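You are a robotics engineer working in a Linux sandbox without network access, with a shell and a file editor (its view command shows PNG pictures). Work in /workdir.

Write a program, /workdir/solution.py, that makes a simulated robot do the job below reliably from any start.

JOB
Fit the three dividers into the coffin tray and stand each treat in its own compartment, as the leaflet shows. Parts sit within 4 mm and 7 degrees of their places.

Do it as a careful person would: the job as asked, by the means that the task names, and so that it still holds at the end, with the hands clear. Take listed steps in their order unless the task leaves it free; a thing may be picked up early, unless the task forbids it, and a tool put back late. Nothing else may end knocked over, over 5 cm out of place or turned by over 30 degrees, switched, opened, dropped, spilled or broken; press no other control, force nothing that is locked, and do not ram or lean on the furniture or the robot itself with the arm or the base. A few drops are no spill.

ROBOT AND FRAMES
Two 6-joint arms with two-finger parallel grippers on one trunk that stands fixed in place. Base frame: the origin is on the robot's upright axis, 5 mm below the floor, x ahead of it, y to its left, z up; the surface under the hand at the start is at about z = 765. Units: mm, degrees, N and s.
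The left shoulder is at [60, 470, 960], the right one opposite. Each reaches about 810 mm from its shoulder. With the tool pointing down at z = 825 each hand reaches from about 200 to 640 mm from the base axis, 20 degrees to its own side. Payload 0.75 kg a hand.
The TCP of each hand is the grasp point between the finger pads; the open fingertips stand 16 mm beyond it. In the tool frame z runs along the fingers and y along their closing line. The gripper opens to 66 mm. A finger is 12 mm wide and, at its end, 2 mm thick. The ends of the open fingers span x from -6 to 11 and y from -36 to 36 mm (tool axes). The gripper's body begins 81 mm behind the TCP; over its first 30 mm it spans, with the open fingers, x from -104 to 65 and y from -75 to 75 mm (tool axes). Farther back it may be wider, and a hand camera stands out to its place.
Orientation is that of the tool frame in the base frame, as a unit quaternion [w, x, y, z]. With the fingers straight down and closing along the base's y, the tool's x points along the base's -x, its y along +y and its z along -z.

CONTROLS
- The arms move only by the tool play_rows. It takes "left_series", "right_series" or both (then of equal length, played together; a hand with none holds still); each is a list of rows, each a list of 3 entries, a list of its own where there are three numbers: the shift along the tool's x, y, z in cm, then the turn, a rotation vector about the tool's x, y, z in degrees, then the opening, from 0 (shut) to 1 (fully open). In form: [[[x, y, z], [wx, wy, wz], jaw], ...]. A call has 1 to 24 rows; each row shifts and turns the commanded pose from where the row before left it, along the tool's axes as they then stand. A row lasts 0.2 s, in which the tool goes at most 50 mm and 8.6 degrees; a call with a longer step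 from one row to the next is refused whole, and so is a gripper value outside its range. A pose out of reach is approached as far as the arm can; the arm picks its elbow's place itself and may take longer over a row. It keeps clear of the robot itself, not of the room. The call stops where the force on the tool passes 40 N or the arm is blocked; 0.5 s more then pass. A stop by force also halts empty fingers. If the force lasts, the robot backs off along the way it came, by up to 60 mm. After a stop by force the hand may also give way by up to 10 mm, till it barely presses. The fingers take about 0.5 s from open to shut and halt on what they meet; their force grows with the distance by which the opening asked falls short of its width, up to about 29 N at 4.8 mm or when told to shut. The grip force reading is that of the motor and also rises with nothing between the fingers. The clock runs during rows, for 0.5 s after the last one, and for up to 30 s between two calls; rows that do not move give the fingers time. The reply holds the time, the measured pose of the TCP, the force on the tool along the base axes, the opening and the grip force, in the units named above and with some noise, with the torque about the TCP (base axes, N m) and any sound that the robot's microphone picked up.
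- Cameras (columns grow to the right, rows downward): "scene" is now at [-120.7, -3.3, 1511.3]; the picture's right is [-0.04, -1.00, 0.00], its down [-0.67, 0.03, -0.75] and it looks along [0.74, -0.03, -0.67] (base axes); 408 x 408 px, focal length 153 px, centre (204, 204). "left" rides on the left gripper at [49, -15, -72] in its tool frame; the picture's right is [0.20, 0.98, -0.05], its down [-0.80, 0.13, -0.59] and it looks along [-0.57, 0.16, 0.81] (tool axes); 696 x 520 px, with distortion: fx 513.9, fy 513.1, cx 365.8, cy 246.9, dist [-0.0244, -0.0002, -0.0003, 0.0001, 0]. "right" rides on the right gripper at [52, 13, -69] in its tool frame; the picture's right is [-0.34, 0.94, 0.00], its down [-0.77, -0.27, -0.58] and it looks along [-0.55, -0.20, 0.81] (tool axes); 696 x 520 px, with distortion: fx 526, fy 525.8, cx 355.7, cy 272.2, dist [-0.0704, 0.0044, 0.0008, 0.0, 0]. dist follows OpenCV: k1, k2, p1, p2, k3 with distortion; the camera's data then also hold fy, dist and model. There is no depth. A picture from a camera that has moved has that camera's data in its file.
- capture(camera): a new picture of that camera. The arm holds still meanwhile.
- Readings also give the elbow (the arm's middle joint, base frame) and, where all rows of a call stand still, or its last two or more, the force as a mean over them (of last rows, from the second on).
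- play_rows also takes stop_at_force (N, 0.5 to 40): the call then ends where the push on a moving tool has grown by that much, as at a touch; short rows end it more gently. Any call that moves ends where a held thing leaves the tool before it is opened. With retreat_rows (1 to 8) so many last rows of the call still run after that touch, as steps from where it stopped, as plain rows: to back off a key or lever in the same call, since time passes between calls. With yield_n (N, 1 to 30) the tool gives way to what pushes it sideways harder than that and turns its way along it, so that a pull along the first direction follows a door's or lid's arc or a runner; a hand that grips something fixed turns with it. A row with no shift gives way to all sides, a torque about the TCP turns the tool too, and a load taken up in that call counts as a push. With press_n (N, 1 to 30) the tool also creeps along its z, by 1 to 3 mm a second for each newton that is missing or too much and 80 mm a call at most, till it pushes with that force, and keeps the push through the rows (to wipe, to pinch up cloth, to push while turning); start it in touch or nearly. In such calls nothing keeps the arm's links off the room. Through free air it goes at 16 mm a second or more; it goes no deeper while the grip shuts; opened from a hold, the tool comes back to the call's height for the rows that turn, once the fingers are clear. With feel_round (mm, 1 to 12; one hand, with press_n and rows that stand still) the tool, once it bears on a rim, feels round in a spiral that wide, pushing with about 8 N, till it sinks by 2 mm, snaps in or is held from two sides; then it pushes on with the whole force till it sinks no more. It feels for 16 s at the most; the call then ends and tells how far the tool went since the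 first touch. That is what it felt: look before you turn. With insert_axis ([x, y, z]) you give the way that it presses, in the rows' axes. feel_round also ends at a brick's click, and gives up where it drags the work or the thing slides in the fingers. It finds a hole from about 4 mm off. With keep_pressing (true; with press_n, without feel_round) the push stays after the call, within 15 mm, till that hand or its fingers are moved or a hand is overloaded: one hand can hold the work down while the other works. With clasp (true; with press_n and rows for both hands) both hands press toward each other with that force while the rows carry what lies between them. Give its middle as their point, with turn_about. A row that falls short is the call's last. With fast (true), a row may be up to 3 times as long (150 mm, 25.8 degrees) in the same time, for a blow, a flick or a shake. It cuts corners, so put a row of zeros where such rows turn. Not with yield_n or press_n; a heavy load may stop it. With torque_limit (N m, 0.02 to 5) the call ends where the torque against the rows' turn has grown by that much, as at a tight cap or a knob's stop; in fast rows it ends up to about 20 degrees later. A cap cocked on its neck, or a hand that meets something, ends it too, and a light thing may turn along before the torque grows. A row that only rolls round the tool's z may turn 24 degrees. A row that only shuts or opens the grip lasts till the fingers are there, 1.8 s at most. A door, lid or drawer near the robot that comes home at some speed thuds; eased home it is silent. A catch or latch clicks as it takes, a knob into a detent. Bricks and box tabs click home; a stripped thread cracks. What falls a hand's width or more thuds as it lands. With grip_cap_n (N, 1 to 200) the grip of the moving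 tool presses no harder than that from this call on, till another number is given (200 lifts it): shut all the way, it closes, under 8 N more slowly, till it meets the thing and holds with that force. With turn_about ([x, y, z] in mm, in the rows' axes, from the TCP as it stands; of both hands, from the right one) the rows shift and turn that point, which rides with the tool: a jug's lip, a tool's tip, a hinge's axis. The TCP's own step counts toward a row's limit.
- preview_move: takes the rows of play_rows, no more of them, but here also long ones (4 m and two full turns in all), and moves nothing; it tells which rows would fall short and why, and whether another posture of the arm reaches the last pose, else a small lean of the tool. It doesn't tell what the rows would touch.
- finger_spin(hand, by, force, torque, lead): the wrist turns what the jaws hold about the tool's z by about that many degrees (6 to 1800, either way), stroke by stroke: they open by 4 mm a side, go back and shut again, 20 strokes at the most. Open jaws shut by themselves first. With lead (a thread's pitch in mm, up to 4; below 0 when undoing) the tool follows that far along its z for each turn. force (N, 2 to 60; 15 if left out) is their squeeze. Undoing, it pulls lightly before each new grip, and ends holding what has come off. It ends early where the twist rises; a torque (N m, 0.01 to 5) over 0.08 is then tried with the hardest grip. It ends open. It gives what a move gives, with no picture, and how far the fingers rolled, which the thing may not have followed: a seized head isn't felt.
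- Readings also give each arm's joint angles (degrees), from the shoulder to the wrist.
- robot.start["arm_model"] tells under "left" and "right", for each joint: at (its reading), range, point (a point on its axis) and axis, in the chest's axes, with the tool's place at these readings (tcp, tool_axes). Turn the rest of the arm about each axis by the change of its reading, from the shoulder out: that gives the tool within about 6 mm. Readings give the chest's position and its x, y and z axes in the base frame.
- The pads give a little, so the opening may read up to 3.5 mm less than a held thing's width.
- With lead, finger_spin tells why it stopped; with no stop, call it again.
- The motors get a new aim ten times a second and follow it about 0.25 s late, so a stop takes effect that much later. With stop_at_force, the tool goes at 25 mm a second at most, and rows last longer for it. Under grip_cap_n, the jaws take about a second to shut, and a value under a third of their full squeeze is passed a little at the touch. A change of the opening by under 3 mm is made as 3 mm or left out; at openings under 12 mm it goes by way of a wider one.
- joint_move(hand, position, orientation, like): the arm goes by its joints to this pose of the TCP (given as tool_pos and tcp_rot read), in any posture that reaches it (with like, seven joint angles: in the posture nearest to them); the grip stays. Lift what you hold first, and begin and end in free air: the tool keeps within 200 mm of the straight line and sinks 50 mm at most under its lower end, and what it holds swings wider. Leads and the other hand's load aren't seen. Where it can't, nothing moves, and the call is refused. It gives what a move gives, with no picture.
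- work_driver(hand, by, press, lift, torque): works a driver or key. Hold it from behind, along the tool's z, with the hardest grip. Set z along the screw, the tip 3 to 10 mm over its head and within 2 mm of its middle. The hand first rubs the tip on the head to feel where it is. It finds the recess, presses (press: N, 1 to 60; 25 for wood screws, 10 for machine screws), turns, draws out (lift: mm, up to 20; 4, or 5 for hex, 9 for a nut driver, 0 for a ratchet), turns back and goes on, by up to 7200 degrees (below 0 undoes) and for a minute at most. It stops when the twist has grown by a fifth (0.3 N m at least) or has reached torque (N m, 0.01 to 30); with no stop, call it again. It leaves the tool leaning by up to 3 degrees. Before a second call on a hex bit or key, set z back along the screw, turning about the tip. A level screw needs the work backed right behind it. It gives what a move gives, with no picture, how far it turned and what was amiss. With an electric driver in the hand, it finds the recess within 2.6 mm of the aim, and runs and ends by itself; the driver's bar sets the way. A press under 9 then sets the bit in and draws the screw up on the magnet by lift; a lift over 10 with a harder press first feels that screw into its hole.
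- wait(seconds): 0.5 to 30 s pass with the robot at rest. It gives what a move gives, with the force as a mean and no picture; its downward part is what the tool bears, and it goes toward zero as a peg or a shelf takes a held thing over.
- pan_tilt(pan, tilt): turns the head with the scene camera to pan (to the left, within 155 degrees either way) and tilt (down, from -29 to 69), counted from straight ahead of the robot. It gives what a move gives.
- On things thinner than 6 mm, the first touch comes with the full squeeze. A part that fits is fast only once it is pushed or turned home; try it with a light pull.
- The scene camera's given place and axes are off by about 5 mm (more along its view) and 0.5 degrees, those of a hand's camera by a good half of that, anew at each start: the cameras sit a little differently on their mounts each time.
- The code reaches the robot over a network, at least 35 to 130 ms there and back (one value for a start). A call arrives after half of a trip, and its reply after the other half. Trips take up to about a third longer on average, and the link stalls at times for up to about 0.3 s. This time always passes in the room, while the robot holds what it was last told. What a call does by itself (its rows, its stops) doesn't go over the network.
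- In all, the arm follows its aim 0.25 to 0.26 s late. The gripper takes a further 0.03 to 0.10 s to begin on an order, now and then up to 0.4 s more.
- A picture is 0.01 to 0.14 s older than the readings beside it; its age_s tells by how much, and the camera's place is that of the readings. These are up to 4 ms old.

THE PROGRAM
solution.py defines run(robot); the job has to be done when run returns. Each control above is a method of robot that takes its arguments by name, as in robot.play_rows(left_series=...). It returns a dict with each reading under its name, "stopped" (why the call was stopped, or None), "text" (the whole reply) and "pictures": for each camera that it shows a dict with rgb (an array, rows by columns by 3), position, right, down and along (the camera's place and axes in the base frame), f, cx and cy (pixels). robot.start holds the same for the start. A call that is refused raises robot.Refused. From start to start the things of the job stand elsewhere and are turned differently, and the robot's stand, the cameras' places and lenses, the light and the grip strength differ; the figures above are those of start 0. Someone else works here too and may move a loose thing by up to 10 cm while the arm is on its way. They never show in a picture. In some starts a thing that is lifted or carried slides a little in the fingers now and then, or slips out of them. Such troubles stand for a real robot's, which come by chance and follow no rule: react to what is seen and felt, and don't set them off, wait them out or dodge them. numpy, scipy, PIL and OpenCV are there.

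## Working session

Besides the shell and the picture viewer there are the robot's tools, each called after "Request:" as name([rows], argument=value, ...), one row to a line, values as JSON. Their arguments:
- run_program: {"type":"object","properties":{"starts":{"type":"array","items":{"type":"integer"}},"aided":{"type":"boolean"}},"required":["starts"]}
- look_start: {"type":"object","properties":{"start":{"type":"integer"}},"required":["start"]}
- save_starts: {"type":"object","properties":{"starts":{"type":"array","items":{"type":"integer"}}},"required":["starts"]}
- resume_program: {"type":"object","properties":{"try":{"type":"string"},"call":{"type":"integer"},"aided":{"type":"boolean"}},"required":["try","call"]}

Start 0 reads:
time: 0.0
left_tool_pos: [322.2, 145.8, 1045.5]
left_tcp_rot: [-0.008, 0.002, 1.0, 0.009]
left_ft_force: [-0.7, -0.2, 0.7]
left_torque: [-0.01, 0.01, 0.02]
left_opening: 66.0
left_finger_force: 0.1
left_joint angles: [51.0, 12.2, 0.0, 76.9, 0.1, 92.2, 50.7]
left_elbow: [137.0, 374.9, 1241.0]
right_tool_pos: [360.0, -210.8, 1005.1]
right_tcp_rot: [-0.008, -0.003, 1.0, -0.007]
right_ft_force: [0.3, 0.1, 0.9]
right_torque: [-0.02, -0.04, 0.0]
right_opening: 66.0
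right_finger_force: 0.1
right_joint angles: [40.8, 8.6, 0.0, 89.6, 0.0, 83.1, 40.5]
right_elbow: [139.2, -401.8, 1248.0]
chest position: [-0.0, 0.2, 960.1]
chest axes: [[1.0, 0.0, 0.0], [0.0, 1.0, 0.0], [0.0, 0.0, 1.0]]
head pan, tilt: [-2.2, 41.8]
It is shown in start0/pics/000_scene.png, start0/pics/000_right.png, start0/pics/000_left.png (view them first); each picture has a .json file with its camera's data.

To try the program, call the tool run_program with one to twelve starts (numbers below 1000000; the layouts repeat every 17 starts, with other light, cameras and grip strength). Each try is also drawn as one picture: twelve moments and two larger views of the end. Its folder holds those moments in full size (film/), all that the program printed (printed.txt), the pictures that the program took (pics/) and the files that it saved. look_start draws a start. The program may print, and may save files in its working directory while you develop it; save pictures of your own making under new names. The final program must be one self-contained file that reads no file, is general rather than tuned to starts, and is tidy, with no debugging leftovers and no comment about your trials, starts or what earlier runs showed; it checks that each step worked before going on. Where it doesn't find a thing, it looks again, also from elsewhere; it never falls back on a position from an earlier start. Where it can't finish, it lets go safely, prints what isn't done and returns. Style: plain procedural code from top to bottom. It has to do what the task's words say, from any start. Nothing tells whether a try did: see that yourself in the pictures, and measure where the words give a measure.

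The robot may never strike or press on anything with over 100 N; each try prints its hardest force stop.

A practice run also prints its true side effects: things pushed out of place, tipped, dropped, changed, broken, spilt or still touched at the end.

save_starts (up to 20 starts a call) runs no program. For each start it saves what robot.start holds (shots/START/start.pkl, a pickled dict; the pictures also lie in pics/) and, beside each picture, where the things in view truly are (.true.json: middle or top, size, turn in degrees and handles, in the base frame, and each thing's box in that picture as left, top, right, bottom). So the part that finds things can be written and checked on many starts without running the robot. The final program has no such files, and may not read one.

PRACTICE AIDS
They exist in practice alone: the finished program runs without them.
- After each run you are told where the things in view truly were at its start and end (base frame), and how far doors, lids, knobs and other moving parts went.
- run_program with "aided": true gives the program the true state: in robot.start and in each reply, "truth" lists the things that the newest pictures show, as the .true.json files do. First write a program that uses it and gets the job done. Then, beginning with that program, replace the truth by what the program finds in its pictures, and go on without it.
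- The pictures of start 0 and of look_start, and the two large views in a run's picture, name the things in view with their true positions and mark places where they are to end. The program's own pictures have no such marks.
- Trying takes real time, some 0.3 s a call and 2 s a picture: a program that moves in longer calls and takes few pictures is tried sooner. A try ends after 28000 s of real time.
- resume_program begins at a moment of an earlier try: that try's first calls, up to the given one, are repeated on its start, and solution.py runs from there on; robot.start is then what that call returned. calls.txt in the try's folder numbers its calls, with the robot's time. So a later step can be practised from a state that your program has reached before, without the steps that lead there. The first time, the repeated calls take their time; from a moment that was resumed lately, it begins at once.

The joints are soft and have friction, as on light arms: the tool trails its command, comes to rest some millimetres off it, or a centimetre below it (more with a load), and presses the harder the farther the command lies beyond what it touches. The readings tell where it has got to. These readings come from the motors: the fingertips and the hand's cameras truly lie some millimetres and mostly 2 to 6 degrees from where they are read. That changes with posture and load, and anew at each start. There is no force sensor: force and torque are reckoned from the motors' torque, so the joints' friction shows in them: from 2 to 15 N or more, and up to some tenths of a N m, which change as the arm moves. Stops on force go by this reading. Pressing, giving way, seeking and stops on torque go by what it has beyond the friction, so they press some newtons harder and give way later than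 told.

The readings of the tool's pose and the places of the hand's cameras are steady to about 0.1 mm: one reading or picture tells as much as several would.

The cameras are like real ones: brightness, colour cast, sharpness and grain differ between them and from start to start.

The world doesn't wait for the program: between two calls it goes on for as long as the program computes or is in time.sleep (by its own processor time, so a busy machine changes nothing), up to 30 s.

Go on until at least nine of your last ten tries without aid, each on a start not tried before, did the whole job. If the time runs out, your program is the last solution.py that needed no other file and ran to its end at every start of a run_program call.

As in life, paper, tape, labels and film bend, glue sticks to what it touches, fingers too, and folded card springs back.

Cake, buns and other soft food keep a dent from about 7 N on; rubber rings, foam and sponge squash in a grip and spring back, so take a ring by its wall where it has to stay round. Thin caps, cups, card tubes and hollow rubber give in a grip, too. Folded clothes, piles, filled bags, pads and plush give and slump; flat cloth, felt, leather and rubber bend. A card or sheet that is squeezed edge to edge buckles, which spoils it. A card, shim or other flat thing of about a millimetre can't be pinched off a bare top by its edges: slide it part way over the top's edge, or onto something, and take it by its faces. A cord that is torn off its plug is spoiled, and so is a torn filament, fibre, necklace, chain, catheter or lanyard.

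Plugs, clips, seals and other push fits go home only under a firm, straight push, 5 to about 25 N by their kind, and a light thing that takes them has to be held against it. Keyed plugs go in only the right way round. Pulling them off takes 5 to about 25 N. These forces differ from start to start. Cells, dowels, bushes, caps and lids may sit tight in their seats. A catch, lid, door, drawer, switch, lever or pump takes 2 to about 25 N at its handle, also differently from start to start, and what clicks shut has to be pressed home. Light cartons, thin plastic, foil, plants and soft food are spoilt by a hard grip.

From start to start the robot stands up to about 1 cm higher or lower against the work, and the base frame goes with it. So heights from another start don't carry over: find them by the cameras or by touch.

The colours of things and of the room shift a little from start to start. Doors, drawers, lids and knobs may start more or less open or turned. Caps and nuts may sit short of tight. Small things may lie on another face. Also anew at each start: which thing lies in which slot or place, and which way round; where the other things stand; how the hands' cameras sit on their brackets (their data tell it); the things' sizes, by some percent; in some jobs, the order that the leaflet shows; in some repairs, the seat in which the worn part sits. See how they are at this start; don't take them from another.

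```bash
cd /workdir; ls -laR . | head -50; cat start0/pics/*.json; nproc; python3 -c "import cv2, scipy, numpy; print(cv2.__version__, scipy.__version__, numpy.__version__)"
```

```text
.:
total 16
drwxr-xr-x  4 agent agent 4096 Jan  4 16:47 .
drwxr-xr-x 22 root  root  4096 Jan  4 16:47 ..
drwxr-xr-x  2 agent agent 4096 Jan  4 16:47 pics
drwxr-xr-x  3 agent agent 4096 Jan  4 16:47 start0

./pics:
total 8
drwxr-xr-x 2 agent agent 4096 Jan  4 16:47 .
drwxr-xr-x 4 agent agent 4096 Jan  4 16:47 ..

./start0:
total 12
drwxr-xr-x 3 agent agent 4096 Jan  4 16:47 .
drwxr-xr-x 4 agent agent 4096 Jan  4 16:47 ..
drwxr-xr-x 2 agent agent 4096 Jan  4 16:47 pics

./start0/pics:
total 1244
drwxr-xr-x 2 agent agent   4096 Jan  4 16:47 .
drwxr-xr-x 3 agent agent   4096 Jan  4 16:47 ..
-rw-r--r-- 1 agent agent    276 Jan  1  1970 000_left.json
-rw-r--r-- 1 agent agent 470614 Jan  1  1970 000_left.png
-rw-r--r-- 1 agent agent    272 Jan  1  1970 000_right.json
-rw-r--r-- 1 agent agent 506796 Jan  1  1970 000_right.png
-rw-r--r-- 1 agent agent    195 Jan  1  1970 000_scene.json
-rw-r--r-- 1 agent agent 270539 Jan  1  1970 000_scene.png
{"position": [274.3, 129.7, 1118.4], "right": [-0.1926, 0.9787, 0.0714], "down": [0.8066, 0.1165, 0.5795], "along": [0.5588, 0.1693, -0.8119], "f": 513.9, "cx": 365.8, "cy": 246.9, "fy": 513.1, "dist": [-0.0244, -0.0002, -0.0003, 0.0001, 0], "model": "radial", "age_s": 0.028}{"position": [308.7, -196.9, 1074.1], "right": [0.3309, 0.9435, -0.0207], "down": [0.7767, -0.2598, 0.5739], "along": [0.536, -0.206, -0.8187], "f": 526.0, "cx": 355.7, "cy": 272.2, "fy": 525.8, "dist": [-0.0704, 0.0044, 0.0008, 0.0, 0], "model": "radial", "age_s": 0.043}{"position": [-120.7, -3.3, 1511.3], "right": [-0.0382, -0.9993, 0.0], "down": [-0.666, 0.0255, -0.7455], "along": [0.745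, -0.0285, -0.6665], "f": 153.2, "cx": 204.0, "cy": 204.0, "age_s": 0.042}2
4.12.0 1.16.1 2.3.5
```

View /workdir/start0/pics/000_scene.png

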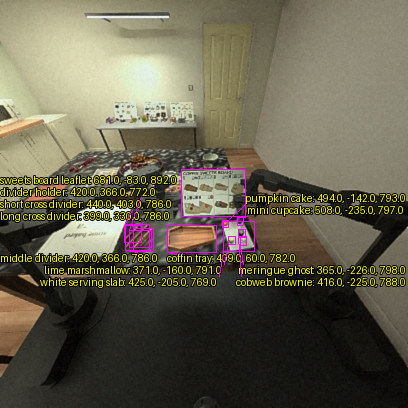

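View /workdir/start0/pics/000_right.png

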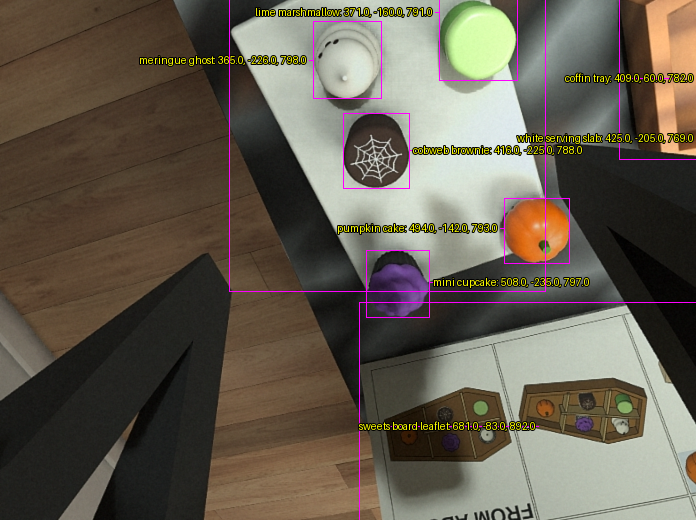

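View /workdir/start0/pics/000_left.png

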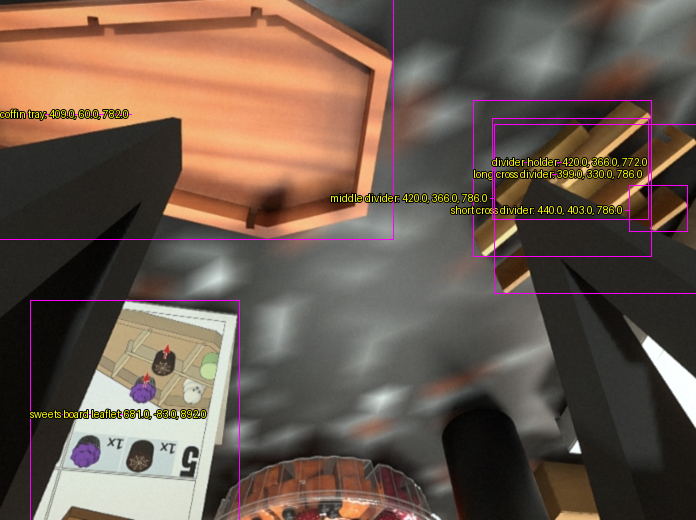

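Request:
save_starts(starts=[0,1,2,3,4,5,6,7,8,9,10,11,12,13,14,15,16])

```text
shots/0: start.pkl, pics/000_scene.true.json, pics/000_right.true.json, pics/000_left.true.json
shots/1: start.pkl, pics/000_scene.true.json, pics/000_right.true.json, pics/000_left.true.json
shots/2: start.pkl, pics/000_scene.true.json, pics/000_right.true.json, pics/000_left.true.json
shots/3: start.pkl, pics/000_scene.true.json, pics/000_right.true.json, pics/000_left.true.json
shots/4: start.pkl, pics/000_scene.true.json, pics/000_right.true.json, pics/000_left.true.json
shots/5: start.pkl, pics/000_scene.true.json, pics/000_right.true.json, pics/000_left.true.json
shots/6: start.pkl, pics/000_scene.true.json, pics/000_right.true.json, pics/000_left.true.json
shots/7: start.pkl, pics/000_scene.true.json, pics/000_right.true.json, pics/000_left.true.json
shots/8: start.pkl, pics/000_scene.true.json, pics/000_right.true.json, pics/000_left.true.json
shots/9: start.pkl, pics/000_scene.true.json, pics/000_right.true.json, pics/000_left.true.json
shots/10: start.pkl, pics/000_scene.true.json, pics/000_right.true.json, pics/000_left.true.json
shots/11: start.pkl, pics/000_scene.true.json, pics/000_right.true.json, pics/000_left.true.json
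shots/12: start.pkl, pics/000_scene.true.json, pics/000_right.true.json, pics/000_left.true.json
shots/13: start.pkl, pics/000_scene.true.json, pics/000_right.true.json, pics/000_left.true.json
shots/14: start.pkl, pics/000_scene.true.json, pics/000_right.true.json, pics/000_left.true.json
shots/15: start.pkl, pics/000_scene.true.json, pics/000_right.true.json, pics/000_left.true.json
shots/16: start.pkl, pics/000_scene.true.json, pics/000_right.true.json, pics/000_left.true.json
```

Request:
look_start(start=1)

```text
time: 0.0
left_tool_pos: [344.2, 81.3, 1034.4]
left_tcp_rot: [-0.007, 0.001, 1.0, 0.01]
left_ft_force: [0.8, -1.2, -0.1]
left_torque: [-0.03, -0.01, 0.03]
left_opening: 66.0
left_finger_force: 0.0
left_joint angles: [53.8, 26.8, 0.0, 56.9, 0.0, 97.8, 53.6]
left_elbow: [171.1, 318.1, 1201.0]
right_tool_pos: [369.0, -246.0, 1043.2]
right_tcp_rot: [-0.009, -0.002, 1.0, -0.007]
right_ft_force: [-0.2, 0.3, 0.4]
right_torque: [-0.01, -0.02, -0.03]
right_opening: 66.0
right_finger_force: 0.1
right_joint angles: [36.0, 5.2, 0.0, 86.9, 0.0, 89.3, 35.7]
right_elbow: [130.1, -418.9, 1253.0]
chest position: [-0.0, 0.2, 960.0]
chest axes: [[1.0, 0.0, 0.0], [0.0, 1.0, 0.0], [0.0, 0.0, 1.0]]
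head pan, tilt: [-9.9, 53.4]
pictures: runs/002_start1/pics/000_scene.png, runs/002_start1/pics/000_right.png, runs/002_start1/pics/000_left.png
```

```bash
cd /workdir; ls shots/0/pics; cat shots/0/pics/000_scene.true.json; echo; python3 -c "
import pickle
s=pickle.load(open('shots/0/start.pkl','rb'))
for k,v in s.items():
    if k=='pictures':
        for c,p in v.items():
            print(c,{a:(b if a!='rgb' else b.shape) for a,b in p.items()})
    else: print(k,v)
"
```

```text
000_left.json
000_left.png
000_left.true.json
000_right.json
000_right.png
000_right.true.json
000_scene.json
000_scene.png
000_scene.true.json
{"time_s": 0.0, "things": [{"name": "coffin tray", "centre": [409.0, 60.0, 782.0], "size": [269.0, 164.0, 33.0], "yaw": -84.0, "tilt": 0, "foot_top_z": [765.0, 798.0], "box": [167, 225, 216, 252]}, {"name": "long cross divider", "centre": [399.0, 330.0, 786.0], "size": [147.0, 5.0, 30.0], "yaw": 151.0, "tilt": 0, "foot_top_z": [771.0, 801.0], "box": [133, 228, 153, 251]}, {"name": "short cross divider", "centre": [440.0, 403.0, 786.0], "size": [114.0, 5.0, 30.0], "yaw": 151.0, "tilt": 0, "foot_top_z": [771.0, 801.0], "box": [124, 225, 141, 242]}, {"name": "middle divider", "centre": [420.0, 366.0, 786.0], "size": [172.0, 5.0, 30.0], "yaw": 151.0, "tilt": 0, "foot_top_z": [771.0, 801.0], "box": [125, 224, 149, 250]}, {"name": "meringue ghost", "centre": [365.0, -226.0, 798.0], "size": [36.0, 36.0, 50.0], "yaw": -66.0, "tilt": 0, "foot_top_z": [773.0, 823.0], "box": [240, 236, 246, 245]}, {"name": "lime marshmallow", "centre": [371.0, -160.0, 791.0], "size": [33.0, 33.0, 36.0], "yaw": -81.0, "tilt": 0, "foot_top_z": [773.0, 809.0], "box": [228, 236, 235, 244]}, {"name": "mini cupcake", "centre": [508.0, -235.0, 797.0], "size": [38.0, 38.0, 47.0], "yaw":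 86.0, "tilt": 0, "foot_top_z": [773.0, 820.0], "box": [237, 217, 243, 225]}, {"name": "cobweb brownie", "centre": [416.0, -225.0, 788.0], "size": [36.0, 36.0, 30.0], "yaw": -94.0, "tilt": 0, "foot_top_z": [773.0, 803.0], "box": [238, 229, 245, 237]}, {"name": "pumpkin cake", "centre": [494.0, -142.0, 793.0], "size": [39.0, 39.0, 40.0], "yaw": 84.0, "tilt": 0, "foot_top_z": [773.0, 813.0], "box": [222, 220, 228, 227]}, {"name": "white serving slab", "centre": [425.0, -205.0, 769.0], "size": [134.0, 200.0, 8.0], "yaw": -83.0, "tilt": 0, "foot_top_z": [765.0, 773.0], "box": [223, 221, 254, 251]}, {"name": "divider holder", "centre": [420.0, 366.0, 772.0], "size": [115.0, 80.0, 14.0], "yaw": -119.0, "tilt": 0, "foot_top_z": [765.0, 779.0], "box": [129, 230, 151, 247]}, {"name": "sweets board leaflet", "centre": [681.0, -83.0, 892.0], "size": [403.0, 185.0, 255.0], "yaw": -89.0, "tilt": 0, "foot_top_z": [765.0, 1020.0], "box": [181, 169, 245, 216]}]}
stopped None
text time: 0.0
left_tool_pos: [322.2, 145.8, 1045.5]
left_tcp_rot: [-0.008, 0.002, 1.0, 0.009]
left_ft_force: [-0.7, -0.2, 0.7]
left_torque: [-0.01, 0.01, 0.02]
left_opening: 66.0
left_finger_force: 0.1
left_joint angles: [51.0, 12.2, 0.0, 76.9, 0.1, 92.2, 50.7]
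left_elbow: [137.0, 374.9, 1241.0]
right_tool_pos: [360.0, -210.8, 1005.1]
right_tcp_rot: [-0.008, -0.003, 1.0, -0.007]
right_ft_force: [0.3, 0.1, 0.9]
right_torque: [-0.02, -0.04, 0.0]
right_opening: 66.0
right_finger_force: 0.1
right_joint angles: [40.8, 8.6, 0.0, 89.6, 0.0, 83.1, 40.5]
right_elbow: [139.2, -401.8, 1248.0]
chest position: [-0.0, 0.2, 960.1]
chest axes: [[1.0, 0.0, 0.0], [0.0, 1.0, 0.0], [0.0, 0.0, 1.0]]
head pan, tilt: [-2.2, 41.8]
time 0.0
left_tool_pos [322.2, 145.8, 1045.5]
left_tcp_rot [-0.008, 0.002, 1.0, 0.009]
left_ft_force [-0.7, -0.2, 0.7]
left_torque [-0.01, 0.01, 0.02]
left_opening 66.0
left_finger_force 0.1
left_joint angles [51.0, 12.2, 0.0, 76.9, 0.1, 92.2, 50.7]
left_elbow [137.0, 374.9, 1241.0]
right_tool_pos [360.0, -210.8, 1005.1]
right_tcp_rot [-0.008, -0.003, 1.0, -0.007]
right_ft_force [0.3, 0.1, 0.9]
right_torque [-0.02, -0.04, 0.0]
right_opening 66.0
right_finger_force 0.1
right_joint angles [40.8, 8.6, 0.0, 89.6, 0.0, 83.1, 40.5]
right_elbow [139.2, -401.8, 1248.0]
chest position [-0.0, 0.2, 960.1]
chest axes [[1.0, 0.0, 0.0], [0.0, 1.0, 0.0], [0.0, 0.0, 1.0]]
head pan, tilt [-2.2, 41.8]
scene {'position': array([-120.7,   -3.3, 1511.3]), 'right': array([-0.0382, -0.9993,  0.    ]), 'down': array([-0.666 ,  0.0255, -0.7455]), 'along': array([ 0.745 , -0.0285, -0.6665]), 'f': 153.2, 'cx': 204.0, 'cy': 204.0, 'age_s': 0.042, 'rgb': (408, 408, 3)}
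right {'position': array([ 308.7, -196.9, 1074.1]), 'right': array([ 0.3309,  0.9435, -0.0207]), 'down': array([ 0.7767, -0.2598,  0.5739]), 'along': array([ 0.536 , -0.206 , -0.8187]), 'f': 526.0, 'cx': 355.7, 'cy': 272.2, 'fy': 525.8, 'dist': array([-0.0704,  0.0044,  0.0008,  0.    ,  0.    ]), 'model': 'radial', 'age_s': 0.043, 'rgb': (520, 696, 3)}
left {'position': array([ 274.3,  129.7, 1118.4]), 'right': array([-0.1926,  0.9787,  0.0714]), 'down': array([0.8066, 0.1165, 0.5795]), 'along': array([ 0.5588,  0.1693, -0.8119]), 'f': 513.9, 'cx': 365.8, 'cy': 246.9, 'fy': 513.1, 'dist': array([-0.0244, -0.0002, -0.0003,  0.0001,  0.    ]), 'model': 'radial', 'age_s': 0.028, 'rgb': (520, 696, 3)}
arm_model {'left': {'at': [51.0, 12.21, 0.0, 76.92, 0.1, 92.24, 50.75], 'range': [[-175.0, 175.0], [-104.0, 70.0], [0.0, 0.0], [2.0, 178.0], [-175.0, 175.0], [-105.0, 126.0], [-175.0, 175.0]], 'point': [[60.0, 470.0, -48.1], [60.0, 470.0, 0.0], [60.0, 470.0, 0.0], [136.6, 375.4, 280.6], [262.4, 220.0, 283.6], [325.3, 142.3, 285.1], [323.6, 144.2, 180.4]], 'axis': [[0.0, 0.0, -1.0], [0.7772, 0.6293, 0.0], [0.0, 0.0, 0.0], [0.7772, 0.6293, 0.0], [-0.6292, 0.7771, -0.0151], [0.7772, 0.6293, -0.0017], [0.0165, -0.0176, 0.9997]], 'slides': [False, False, False, False, False, False, False], 'tcp': [322.1, 145.8, 85.4], 'tool_axes': [[-0.9999, 0.0036, 0.0157], [0.0038, 0.9998, 0.0175], [-0.0157, 0.0176, -0.9997]]}, 'right': {'at': [40.79, 8.63, 0.0, 89.59, 0.03, 83.05, 40.46], 'range': [[-175.0, 175.0], [-104.0, 70.0], [0.0, 0.0], [2.0, 178.0], [-175.0, 175.0], [-105.0, 126.0], [-175.0, 175.0]], 'point': [[60.0, -470.0, -48.0], [60.0, -470.0, 0.0], [60.0, -470.0, 0.0], [138.6, -402.1, 287.7], [288.5, -272.8, 259.1], [363.4, -208.2, 244.8], [361.7, -209.6, 140.1]], 'axis': [[0.0, 0.0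, 1.0], [-0.6533, 0.7571, 0.0], [0.0, 0.0, 0.0], [-0.6533, 0.7571, 0.0], [0.7493, 0.6466, -0.1429], [-0.6533, 0.7571, 0.0004], [-0.017, -0.0141, -0.9998]], 'slides': [False, False, False, False, False, False, False], 'tcp': [360.1, -211.0, 45.1], 'tool_axes': [[-0.9999, -0.0048, 0.0163], [-0.005, 0.9999, -0.014], [-0.0162, -0.0141, -0.9998]]}}
```

```bash
cd /workdir; mkdir -p v; python3 -c "
import cv2, numpy as np
ims=[cv2.imread(f'shots/{i}/pics/000_scene.png') for i in range(17)]
ims.append(ims[0]*0)
cv2.imwrite('v/scenes_a.png',np.vstack([np.hstack(ims[r*3:r*3+3]) for r in range(3)]))
cv2.imwrite('v/scenes_b.png',np.vstack([np.hstack(ims[r*3:r*3+3]) for r in range(3,6)]))
im=ims[0][140:290,90:290]
cv2.imwrite('v/s0.png',cv2.resize(im,None,fx=6,fy=6,interpolation=cv2.INTER_CUBIC))
"
```

```text
(no output)
```

View /workdir/v/s0.png

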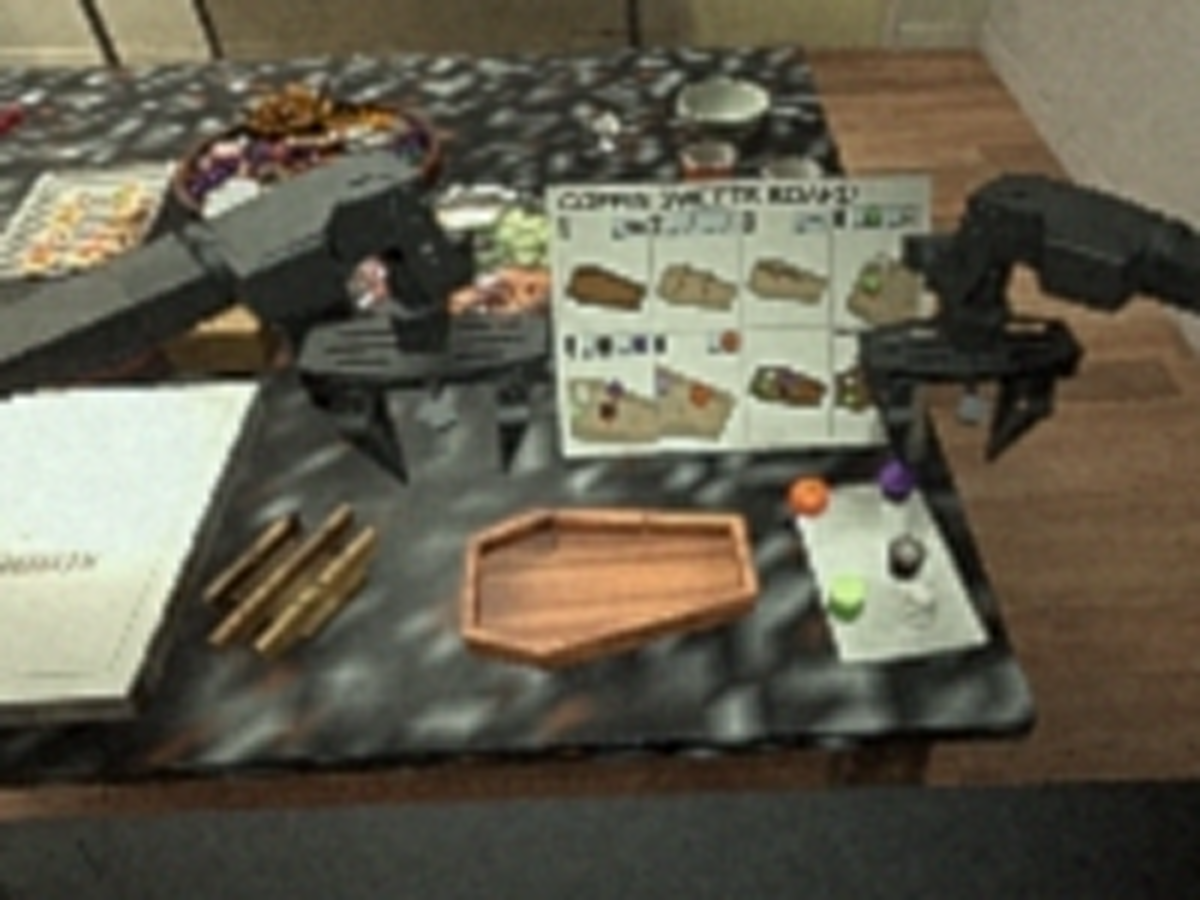

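View /workdir/v/scenes_a.png

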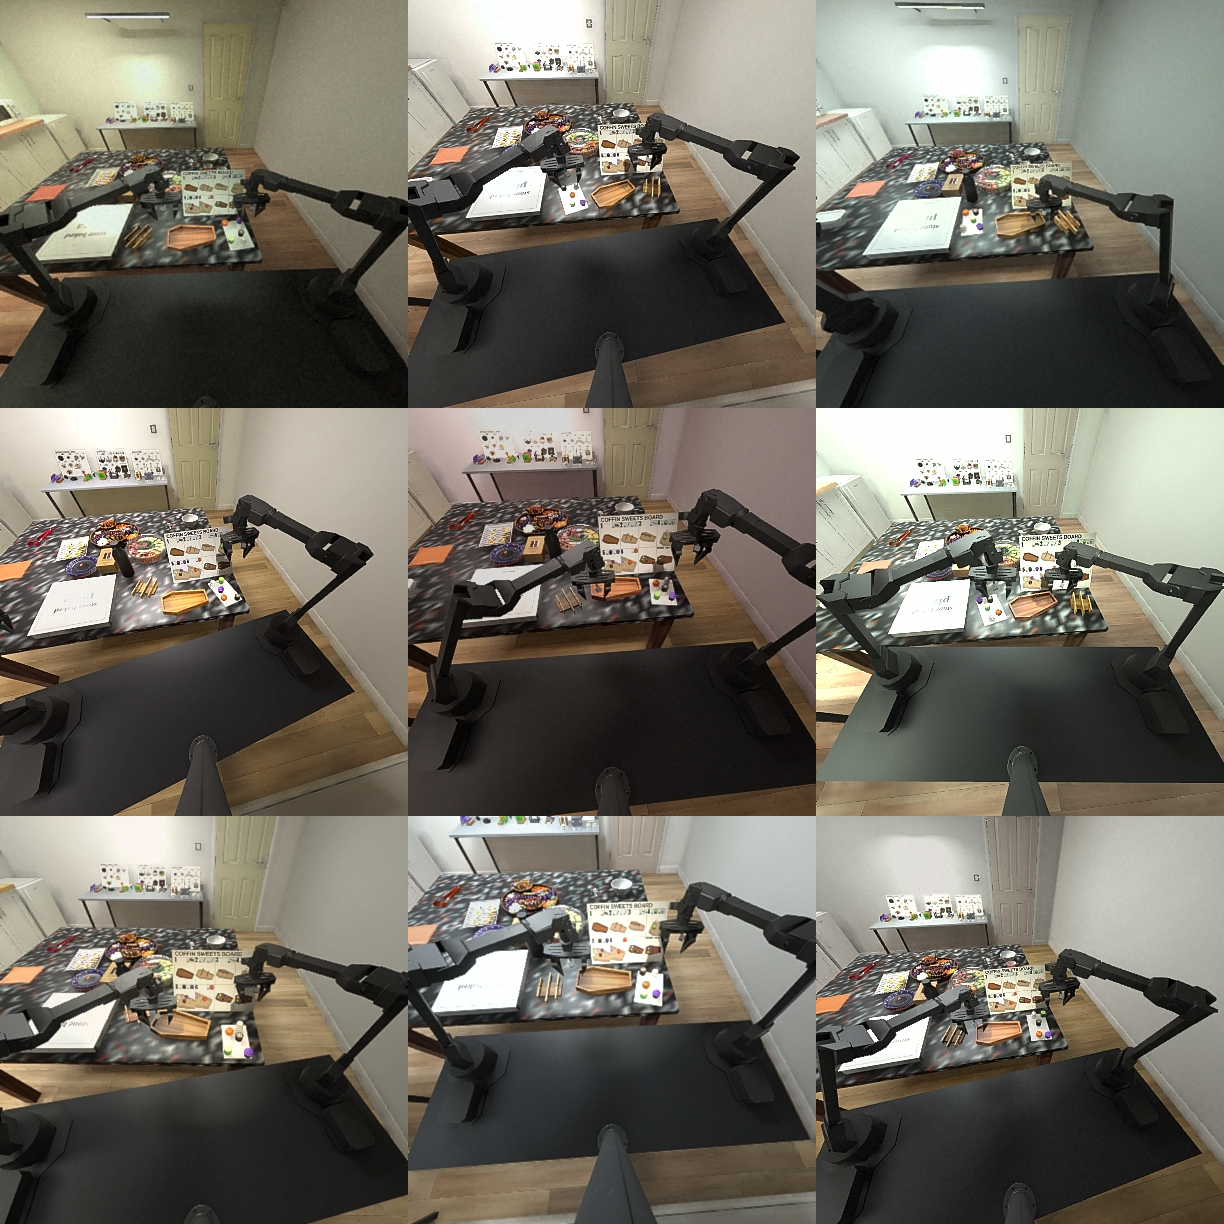

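```bash
cd /workdir; python3 -c "
import json,pickle
for i in range(17):
    t={x['name']:x for x in json.load(open(f'shots/{i}/pics/000_scene.true.json'))['things']}
    for c in ('left','right'):
        for x in json.load(open(f'shots/{i}/pics/000_{c}.true.json'))['things']: t.setdefault(x['name'],x)
    s=pickle.load(open(f'shots/{i}/start.pkl','rb'))
    print('---',i,'L',s['left_tool_pos'],'R',s['right_tool_pos'], 'f',s['pictures']['scene']['f'])
    f=lambda n:(' '.join(str(int(v)) for v in t[n]['centre'])+' s '+' '.join(str(int(v)) for v in t[n]['size'])+' y '+str(int(t[n]['yaw']))) if n in t else None
    print(' tray',f('coffin tray'),'| hold',f('divider holder'),'| slab',f('white serving slab'),'| leaf',f('sweets board leaflet'))
    print(' L',f('long cross divider'),'| S',f('short cross divider'),'| M',f('middle divider'))
"

```

```text
--- 0 L [322.2, 145.8, 1045.5] R [360.0, -210.8, 1005.1] f 153.2
 tray 409 60 782 s 269 164 33 y -84 | hold 420 366 772 s 115 80 14 y -119 | slab 425 -205 769 s 134 200 8 y -83 | leaf 681 -83 892 s 403 185 255 y -89
 L 399 330 786 s 147 5 30 y 151 | S 440 403 786 s 114 5 30 y 151 | M 420 366 786 s 172 5 30 y 151
--- 1 L [344.2, 81.3, 1034.4] R [369.0, -246.0, 1043.2] f 156.0
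 tray 468 -138 774 s 256 156 31 y -69 | hold 471 -380 765 s 110 76 13 y -110 | slab 481 110 762 s 132 210 8 y -77 | leaf 730 -299 891 s 421 193 266 y -94
 L 469 -422 778 s 140 5 28 y 160 | S 485 -343 778 s 108 5 28 y 160 | M 471 -380 778 s 164 5 28 y 160
--- 2 L [300.7, 741.3, 1024.7] R [393.4, -136.3, 963.2] f 167.2
 tray 547 -45 769 s 288 176 35 y -79 | hold 539 -322 759 s 124 85 15 y 110 | slab None | leaf 788 -201 876 s 395 181 250 y -89
 L 524 -280 774 s 158 5 32 y -160 | S 554 -365 774 s 122 5 32 y 20 | M 539 -322 774 s 185 5 32 y 20
--- 3 L [395.5, 603.9, 964.7] R [362.3, -360.2, 1090.1] f 156.6
 tray 460 -126 780 s 269 164 33 y -95 | hold None | slab 459 -385 767 s 123 217 8 y -82 | leaf 714 -315 893 s 411 188 260 y -96
 L 624 35 784 s 147 5 30 y 150 | S 663 133 778 s 114 5 30 y 149 | M 645 71 784 s 172 5 30 y 150
--- 4 L [351.0, 22.3, 973.3] R [384.9, -311.4, 1089.0] f 181.8
 tray 580 -84 780 s 269 164 33 y -88 | hold 498 168 770 s 115 80 14 y -65 | slab 540 -338 767 s 131 188 8 y -98 | leaf None
 L 516 130 784 s 147 5 30 y -155 | S None | M 498 168 784 s 172 5 30 y -155
--- 5 L [274.0, 95.9, 1073.3] R [379.4, -172.6, 989.3] f 158.8
 tray 480 -70 769 s 275 168 34 y -67 | hold 486 -357 759 s 118 81 14 y 85 | slab 457 183 756 s 132 212 9 y 113 | leaf 727 -218 895 s 454 208 287 y -85
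 L 490 -314 773 s 150 5 31 y -5 | S 482 -399 773 s 116 5 31 y -5 | M 486 -357 773 s 176 5 31 y -5
--- 6 L [346.0, 69.0, 985.8] R [385.9, -301.6, 1005.1] f 185.5
 tray 498 -13 771 s 292 178 36 y -114 | hold 627 215 761 s 126 87 15 y -76 | slab 363 -265 757 s 126 195 8 y -101 | leaf 683 -226 893 s 444 204 281 y -101
 L 637 171 776 s 160 5 32 y -166 | S 616 260 776 s 124 5 32 y -166 | M 627 215 776 s 187 5 32 y -166
--- 7 L [335.2, 111.6, 991.8] R [420.1, -277.0, 1007.0] f 177.7
 tray 486 1 771 s 282 172 34 y -94 | hold 448 279 761 s 121 84 15 y -91 | slab 432 -231 758 s 137 206 8 y -103 | leaf 712 -137 879 s 398 182 251 y -90
 L 448 235 776 s 154 5 31 y 179 | S 449 323 776 s 119 5 31 y 179 | M 448 279 776 s 181 5 31 y 179
--- 8 L [345.9, 64.8, 965.0] R [309.7, -281.6, 1075.9] f 159.7
 tray 471 -39 771 s 265 161 32 y -92 | hold 504 218 762 s 114 78 14 y -111 | slab 466 -285 759 s 120 211 8 y -97 | leaf None
 L 489 179 775 s 145 5 29 y 159 | S 519 256 775 s 112 5 29 y 159 | M 504 218 775 s 170 5 29 y 159
--- 9 L [352.0, -0.3, 976.1] R [446.3, -355.0, 1035.5] f 175.9
 tray 457 -81 783 s 269 164 33 y -99 | hold 508 162 774 s 115 80 14 y -81 | slab 413 -302 771 s 140 188 8 y -95 | leaf 664 -229 907 s 446 204 282 y -93
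 L 514 121 787 s 147 5 30 y -171 | S 502 204 787 s 114 5 30 y 10 | M 508 162 787 s 172 5 30 y -171
--- 10 L [275.2, 89.2, 1063.9] R [321.2, -146.1, 1017.6] f 184.7
 tray 487 73 784 s 278 170 34 y -87 | hold None | slab 456 -192 772 s 139 210 8 y -96 | leaf 740 -82 900 s 420 193 265 y -90
 L 557 293 789 s 152 5 31 y -175 | S 550 379 789 s 118 5 31 y -175 | M 554 336 789 s 178 5 31 y -175
--- 11 L [356.3, 218.6, 1043.1] R [339.4, -92.2, 967.6] f 164.1
 tray 368 14 773 s 271 165 33 y -99 | hold 405 -229 763 s 116 80 14 y -75 | slab 558 275 761 s 133 208 9 y -42 | leaf 655 -103 881 s 394 181 249 y -88
 L 416 -269 777 s 148 5 30 y -165 | S 394 -188 777 s 114 5 30 y -165 | M 405 -229 777 s 173 5 30 y -165
--- 12 L [369.7, 659.6, 1032.3] R [376.4, -274.9, 1001.6] f 202.4
 tray 563 -16 779 s 281 171 34 y -107 | hold None | slab 432 -278 766 s 125 205 8 y -103 | leaf 744 -215 895 s 422 194 267 y -103
 L 529 194 784 s 154 5 31 y 157 | S 563 274 784 s 119 5 31 y 157 | M 546 234 784 s 180 5 31 y 157
--- 13 L [343.5, 81.8, 1037.9] R [318.2, -155.0, 1037.1] f 184.3
 tray 544 13 786 s 290 177 35 y -74 | hold 454 255 776 s 125 86 15 y -111 | slab 584 -229 772 s 136 186 7 y -91 | leaf None
 L 438 213 791 s 159 5 32 y 159 | S 471 297 791 s 123 5 32 y 159 | M 454 255 791 s 186 5 32 y 159
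--- 14 L [336.4, 107.6, 978.3] R [419.5, -286.9, 1043.2] f 180.2
 tray 574 -24 783 s 289 176 35 y -81 | hold 500 214 773 s 124 86 15 y -87 | slab 574 -298 770 s 130 210 8 y -83 | leaf None
 L 503 169 788 s 158 5 32 y -177 | S 484 258 788 s 122 5 32 y -177 | M 500 214 788 s 185 5 32 y -177
--- 15 L [352.2, 12.3, 970.0] R [342.6, -389.4, 1000.2] f 174.2
 tray 472 -125 777 s 280 170 34 y -87 | hold 475 96 767 s 120 83 14 y -81 | slab 425 -362 763 s 124 191 8 y -100 | leaf 724 -226 903 s 453 208 286 y -94
 L 482 53 781 s 153 5 31 y -171 | S 469 139 781 s 118 5 31 y -171 | M 475 96 781 s 179 5 31 y -171
--- 16 L [338.4, 101.8, 1004.4] R [361.8, -272.7, 1016.3] f 164.8
 tray 515 -9 777 s 270 165 33 y -104 | hold 518 207 767 s 116 80 14 y -105 | slab 450 -244 764 s 133 200 8 y -98 | leaf 741 -234 901 s 445 204 281 y -98
 L 507 166 781 s 148 5 30 y 165 | S 528 248 781 s 114 5 30 y 165 | M 518 207 781 s 173 5 30 y 165
```

```bash
cd /workdir; python3 -c "
import json,pickle
for i in range(17):
    t={x['name']:x for x in json.load(open(f'shots/{i}/pics/000_scene.true.json'))['things']}
    for c in ('left','right'):
        for x in json.load(open(f'shots/{i}/pics/000_{c}.true.json'))['things']: t.setdefault(x['name'],x)
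    f=lambda n:(' '.join(str(int(v)) for v in t[n]['centre'][:2])+' s '+' '.join(str(int(v)) for v in t[n]['size'][1:])+' y '+str(int(t[n]['yaw']))) if n in t else None
    print(i,'|'.join(n[:3]+' '+str(f(n)) for n in ['meringue ghost','lime marshmallow','mini cupcake','cobweb brownie','pumpkin cake']), len(t))
"
python3 -c "
import cv2, numpy as np
for c in ('left','right'):
    ims=[cv2.resize(cv2.imread(f'/workdir/shots/{i}/pics/000_{c}.png')[::-1,::-1],None,fx=0.6,fy=0.6,interpolation=cv2.INTER_AREA) for i in range(1,17)]
    cv2.imwrite(f'/workdir/v/{c}.png',np.vstack([np.hstack(ims[r*4:r*4+4]) for r in range(4)]))
"
```

```text
0 mer 365 -226 s 36 50 y -66|lim 371 -160 s 33 36 y -81|min 508 -235 s 38 47 y 86|cob 416 -225 s 36 30 y -94|pum 494 -142 s 39 40 y 84 12
1 mer 553 84 s 34 47 y -81|lim 424 108 s 32 34 y 169|min 420 50 s 36 45 y -84|cob 554 158 s 35 28 y -71|pum 488 108 s 37 38 y 17 12
2 mer 521 283 s 38 53 y -30|lim 585 235 s 36 38 y 96|min 527 189 s 41 50 y -8|cob 653 230 s 39 32 y 27|pum 650 292 s 42 43 y -51 13
3 mer 530 -330 s 36 50 y -145|lim 535 -393 s 33 36 y -179|min 462 -359 s 38 47 y 137|cob 376 -429 s 36 30 y 123|pum 399 -350 s 39 40 y -114 13
4 mer 596 -371 s 36 50 y -37|lim 494 -293 s 33 36 y 174|min 480 -370 s 38 47 y 83|cob 547 -349 s 36 30 y 157|pum 586 -310 s 39 40 y 149 10
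5 mer 374 165 s 37 51 y -102|lim 452 199 s 34 37 y -50|min 506 254 s 39 48 y 149|cob 516 192 s 37 31 y -31|pum 415 131 s 40 41 y -110 12
6 mer 433 -304 s 39 54 y 114|lim 303 -208 s 36 39 y -155|min 272 -294 s 41 51 y 63|cob 368 -282 s 40 32 y 34|pum 409 -246 s 42 43 y -82 12
7 mer 505 -267 s 38 52 y -63|lim 375 -191 s 35 38 y 73|min 374 -253 s 40 49 y 88|cob 528 -209 s 38 31 y 90|pum 437 -212 s 41 42 y -159 12
8 mer 547 -279 s 35 49 y 39|lim 541 -339 s 33 35 y 174|min 374 -311 s 37 46 y -104|cob 478 -289 s 36 29 y -70|pum 393 -263 s 38 39 y 177 11
9 mer 460 -330 s 36 50 y 12|lim 343 -245 s 33 36 y 48|min 362 -333 s 38 47 y 135|cob 400 -295 s 36 30 y 77|pum 476 -257 s 39 40 y 32 14
10 mer 511 -238 s 37 51 y -84|lim 386 -135 s 35 37 y 65|min 522 -167 s 39 48 y -135|cob 465 -209 s 38 31 y -111|pum 367 -236 s 40 41 y 29 11
11 mer 570 349 s 36 50 y -16|lim 560 261 s 34 36 y -151|min 526 191 s 38 47 y 23|cob 486 231 s 37 30 y -46|pum 644 308 s 39 40 y 131 13
12 mer 480 -335 s 37 52 y -173|lim 369 -218 s 35 37 y 103|min 530 -258 s 40 49 y -3|cob 451 -271 s 38 31 y -107|pum 368 -281 s 41 42 y 56 13
13 mer 511 -194 s 39 54 y -174|lim 661 -261 s 36 39 y -44|min 569 -242 s 41 51 y -100|cob 637 -179 s 39 32 y 80|pum 510 -264 s 42 43 y -59 11
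14 mer 637 -317 s 39 54 y 84|lim 510 -354 s 36 39 y -61|min 650 -252 s 41 50 y 167|cob 591 -280 s 39 32 y 98|pum 512 -265 s 42 43 y -127 11
15 mer 479 -325 s 37 52 y -99|lim 346 -374 s 35 37 y -3|min 379 -306 s 39 49 y 99|cob 406 -369 s 38 31 y 104|pum 468 -398 s 40 41 y 15 12
16 mer 521 -299 s 36 50 y 50|lim 443 -225 s 34 36 y -18|min 543 -202 s 38 47 y -51|cob 395 -206 s 37 30 y -101|pum 374 -291 s 39 40 y -50 12
```

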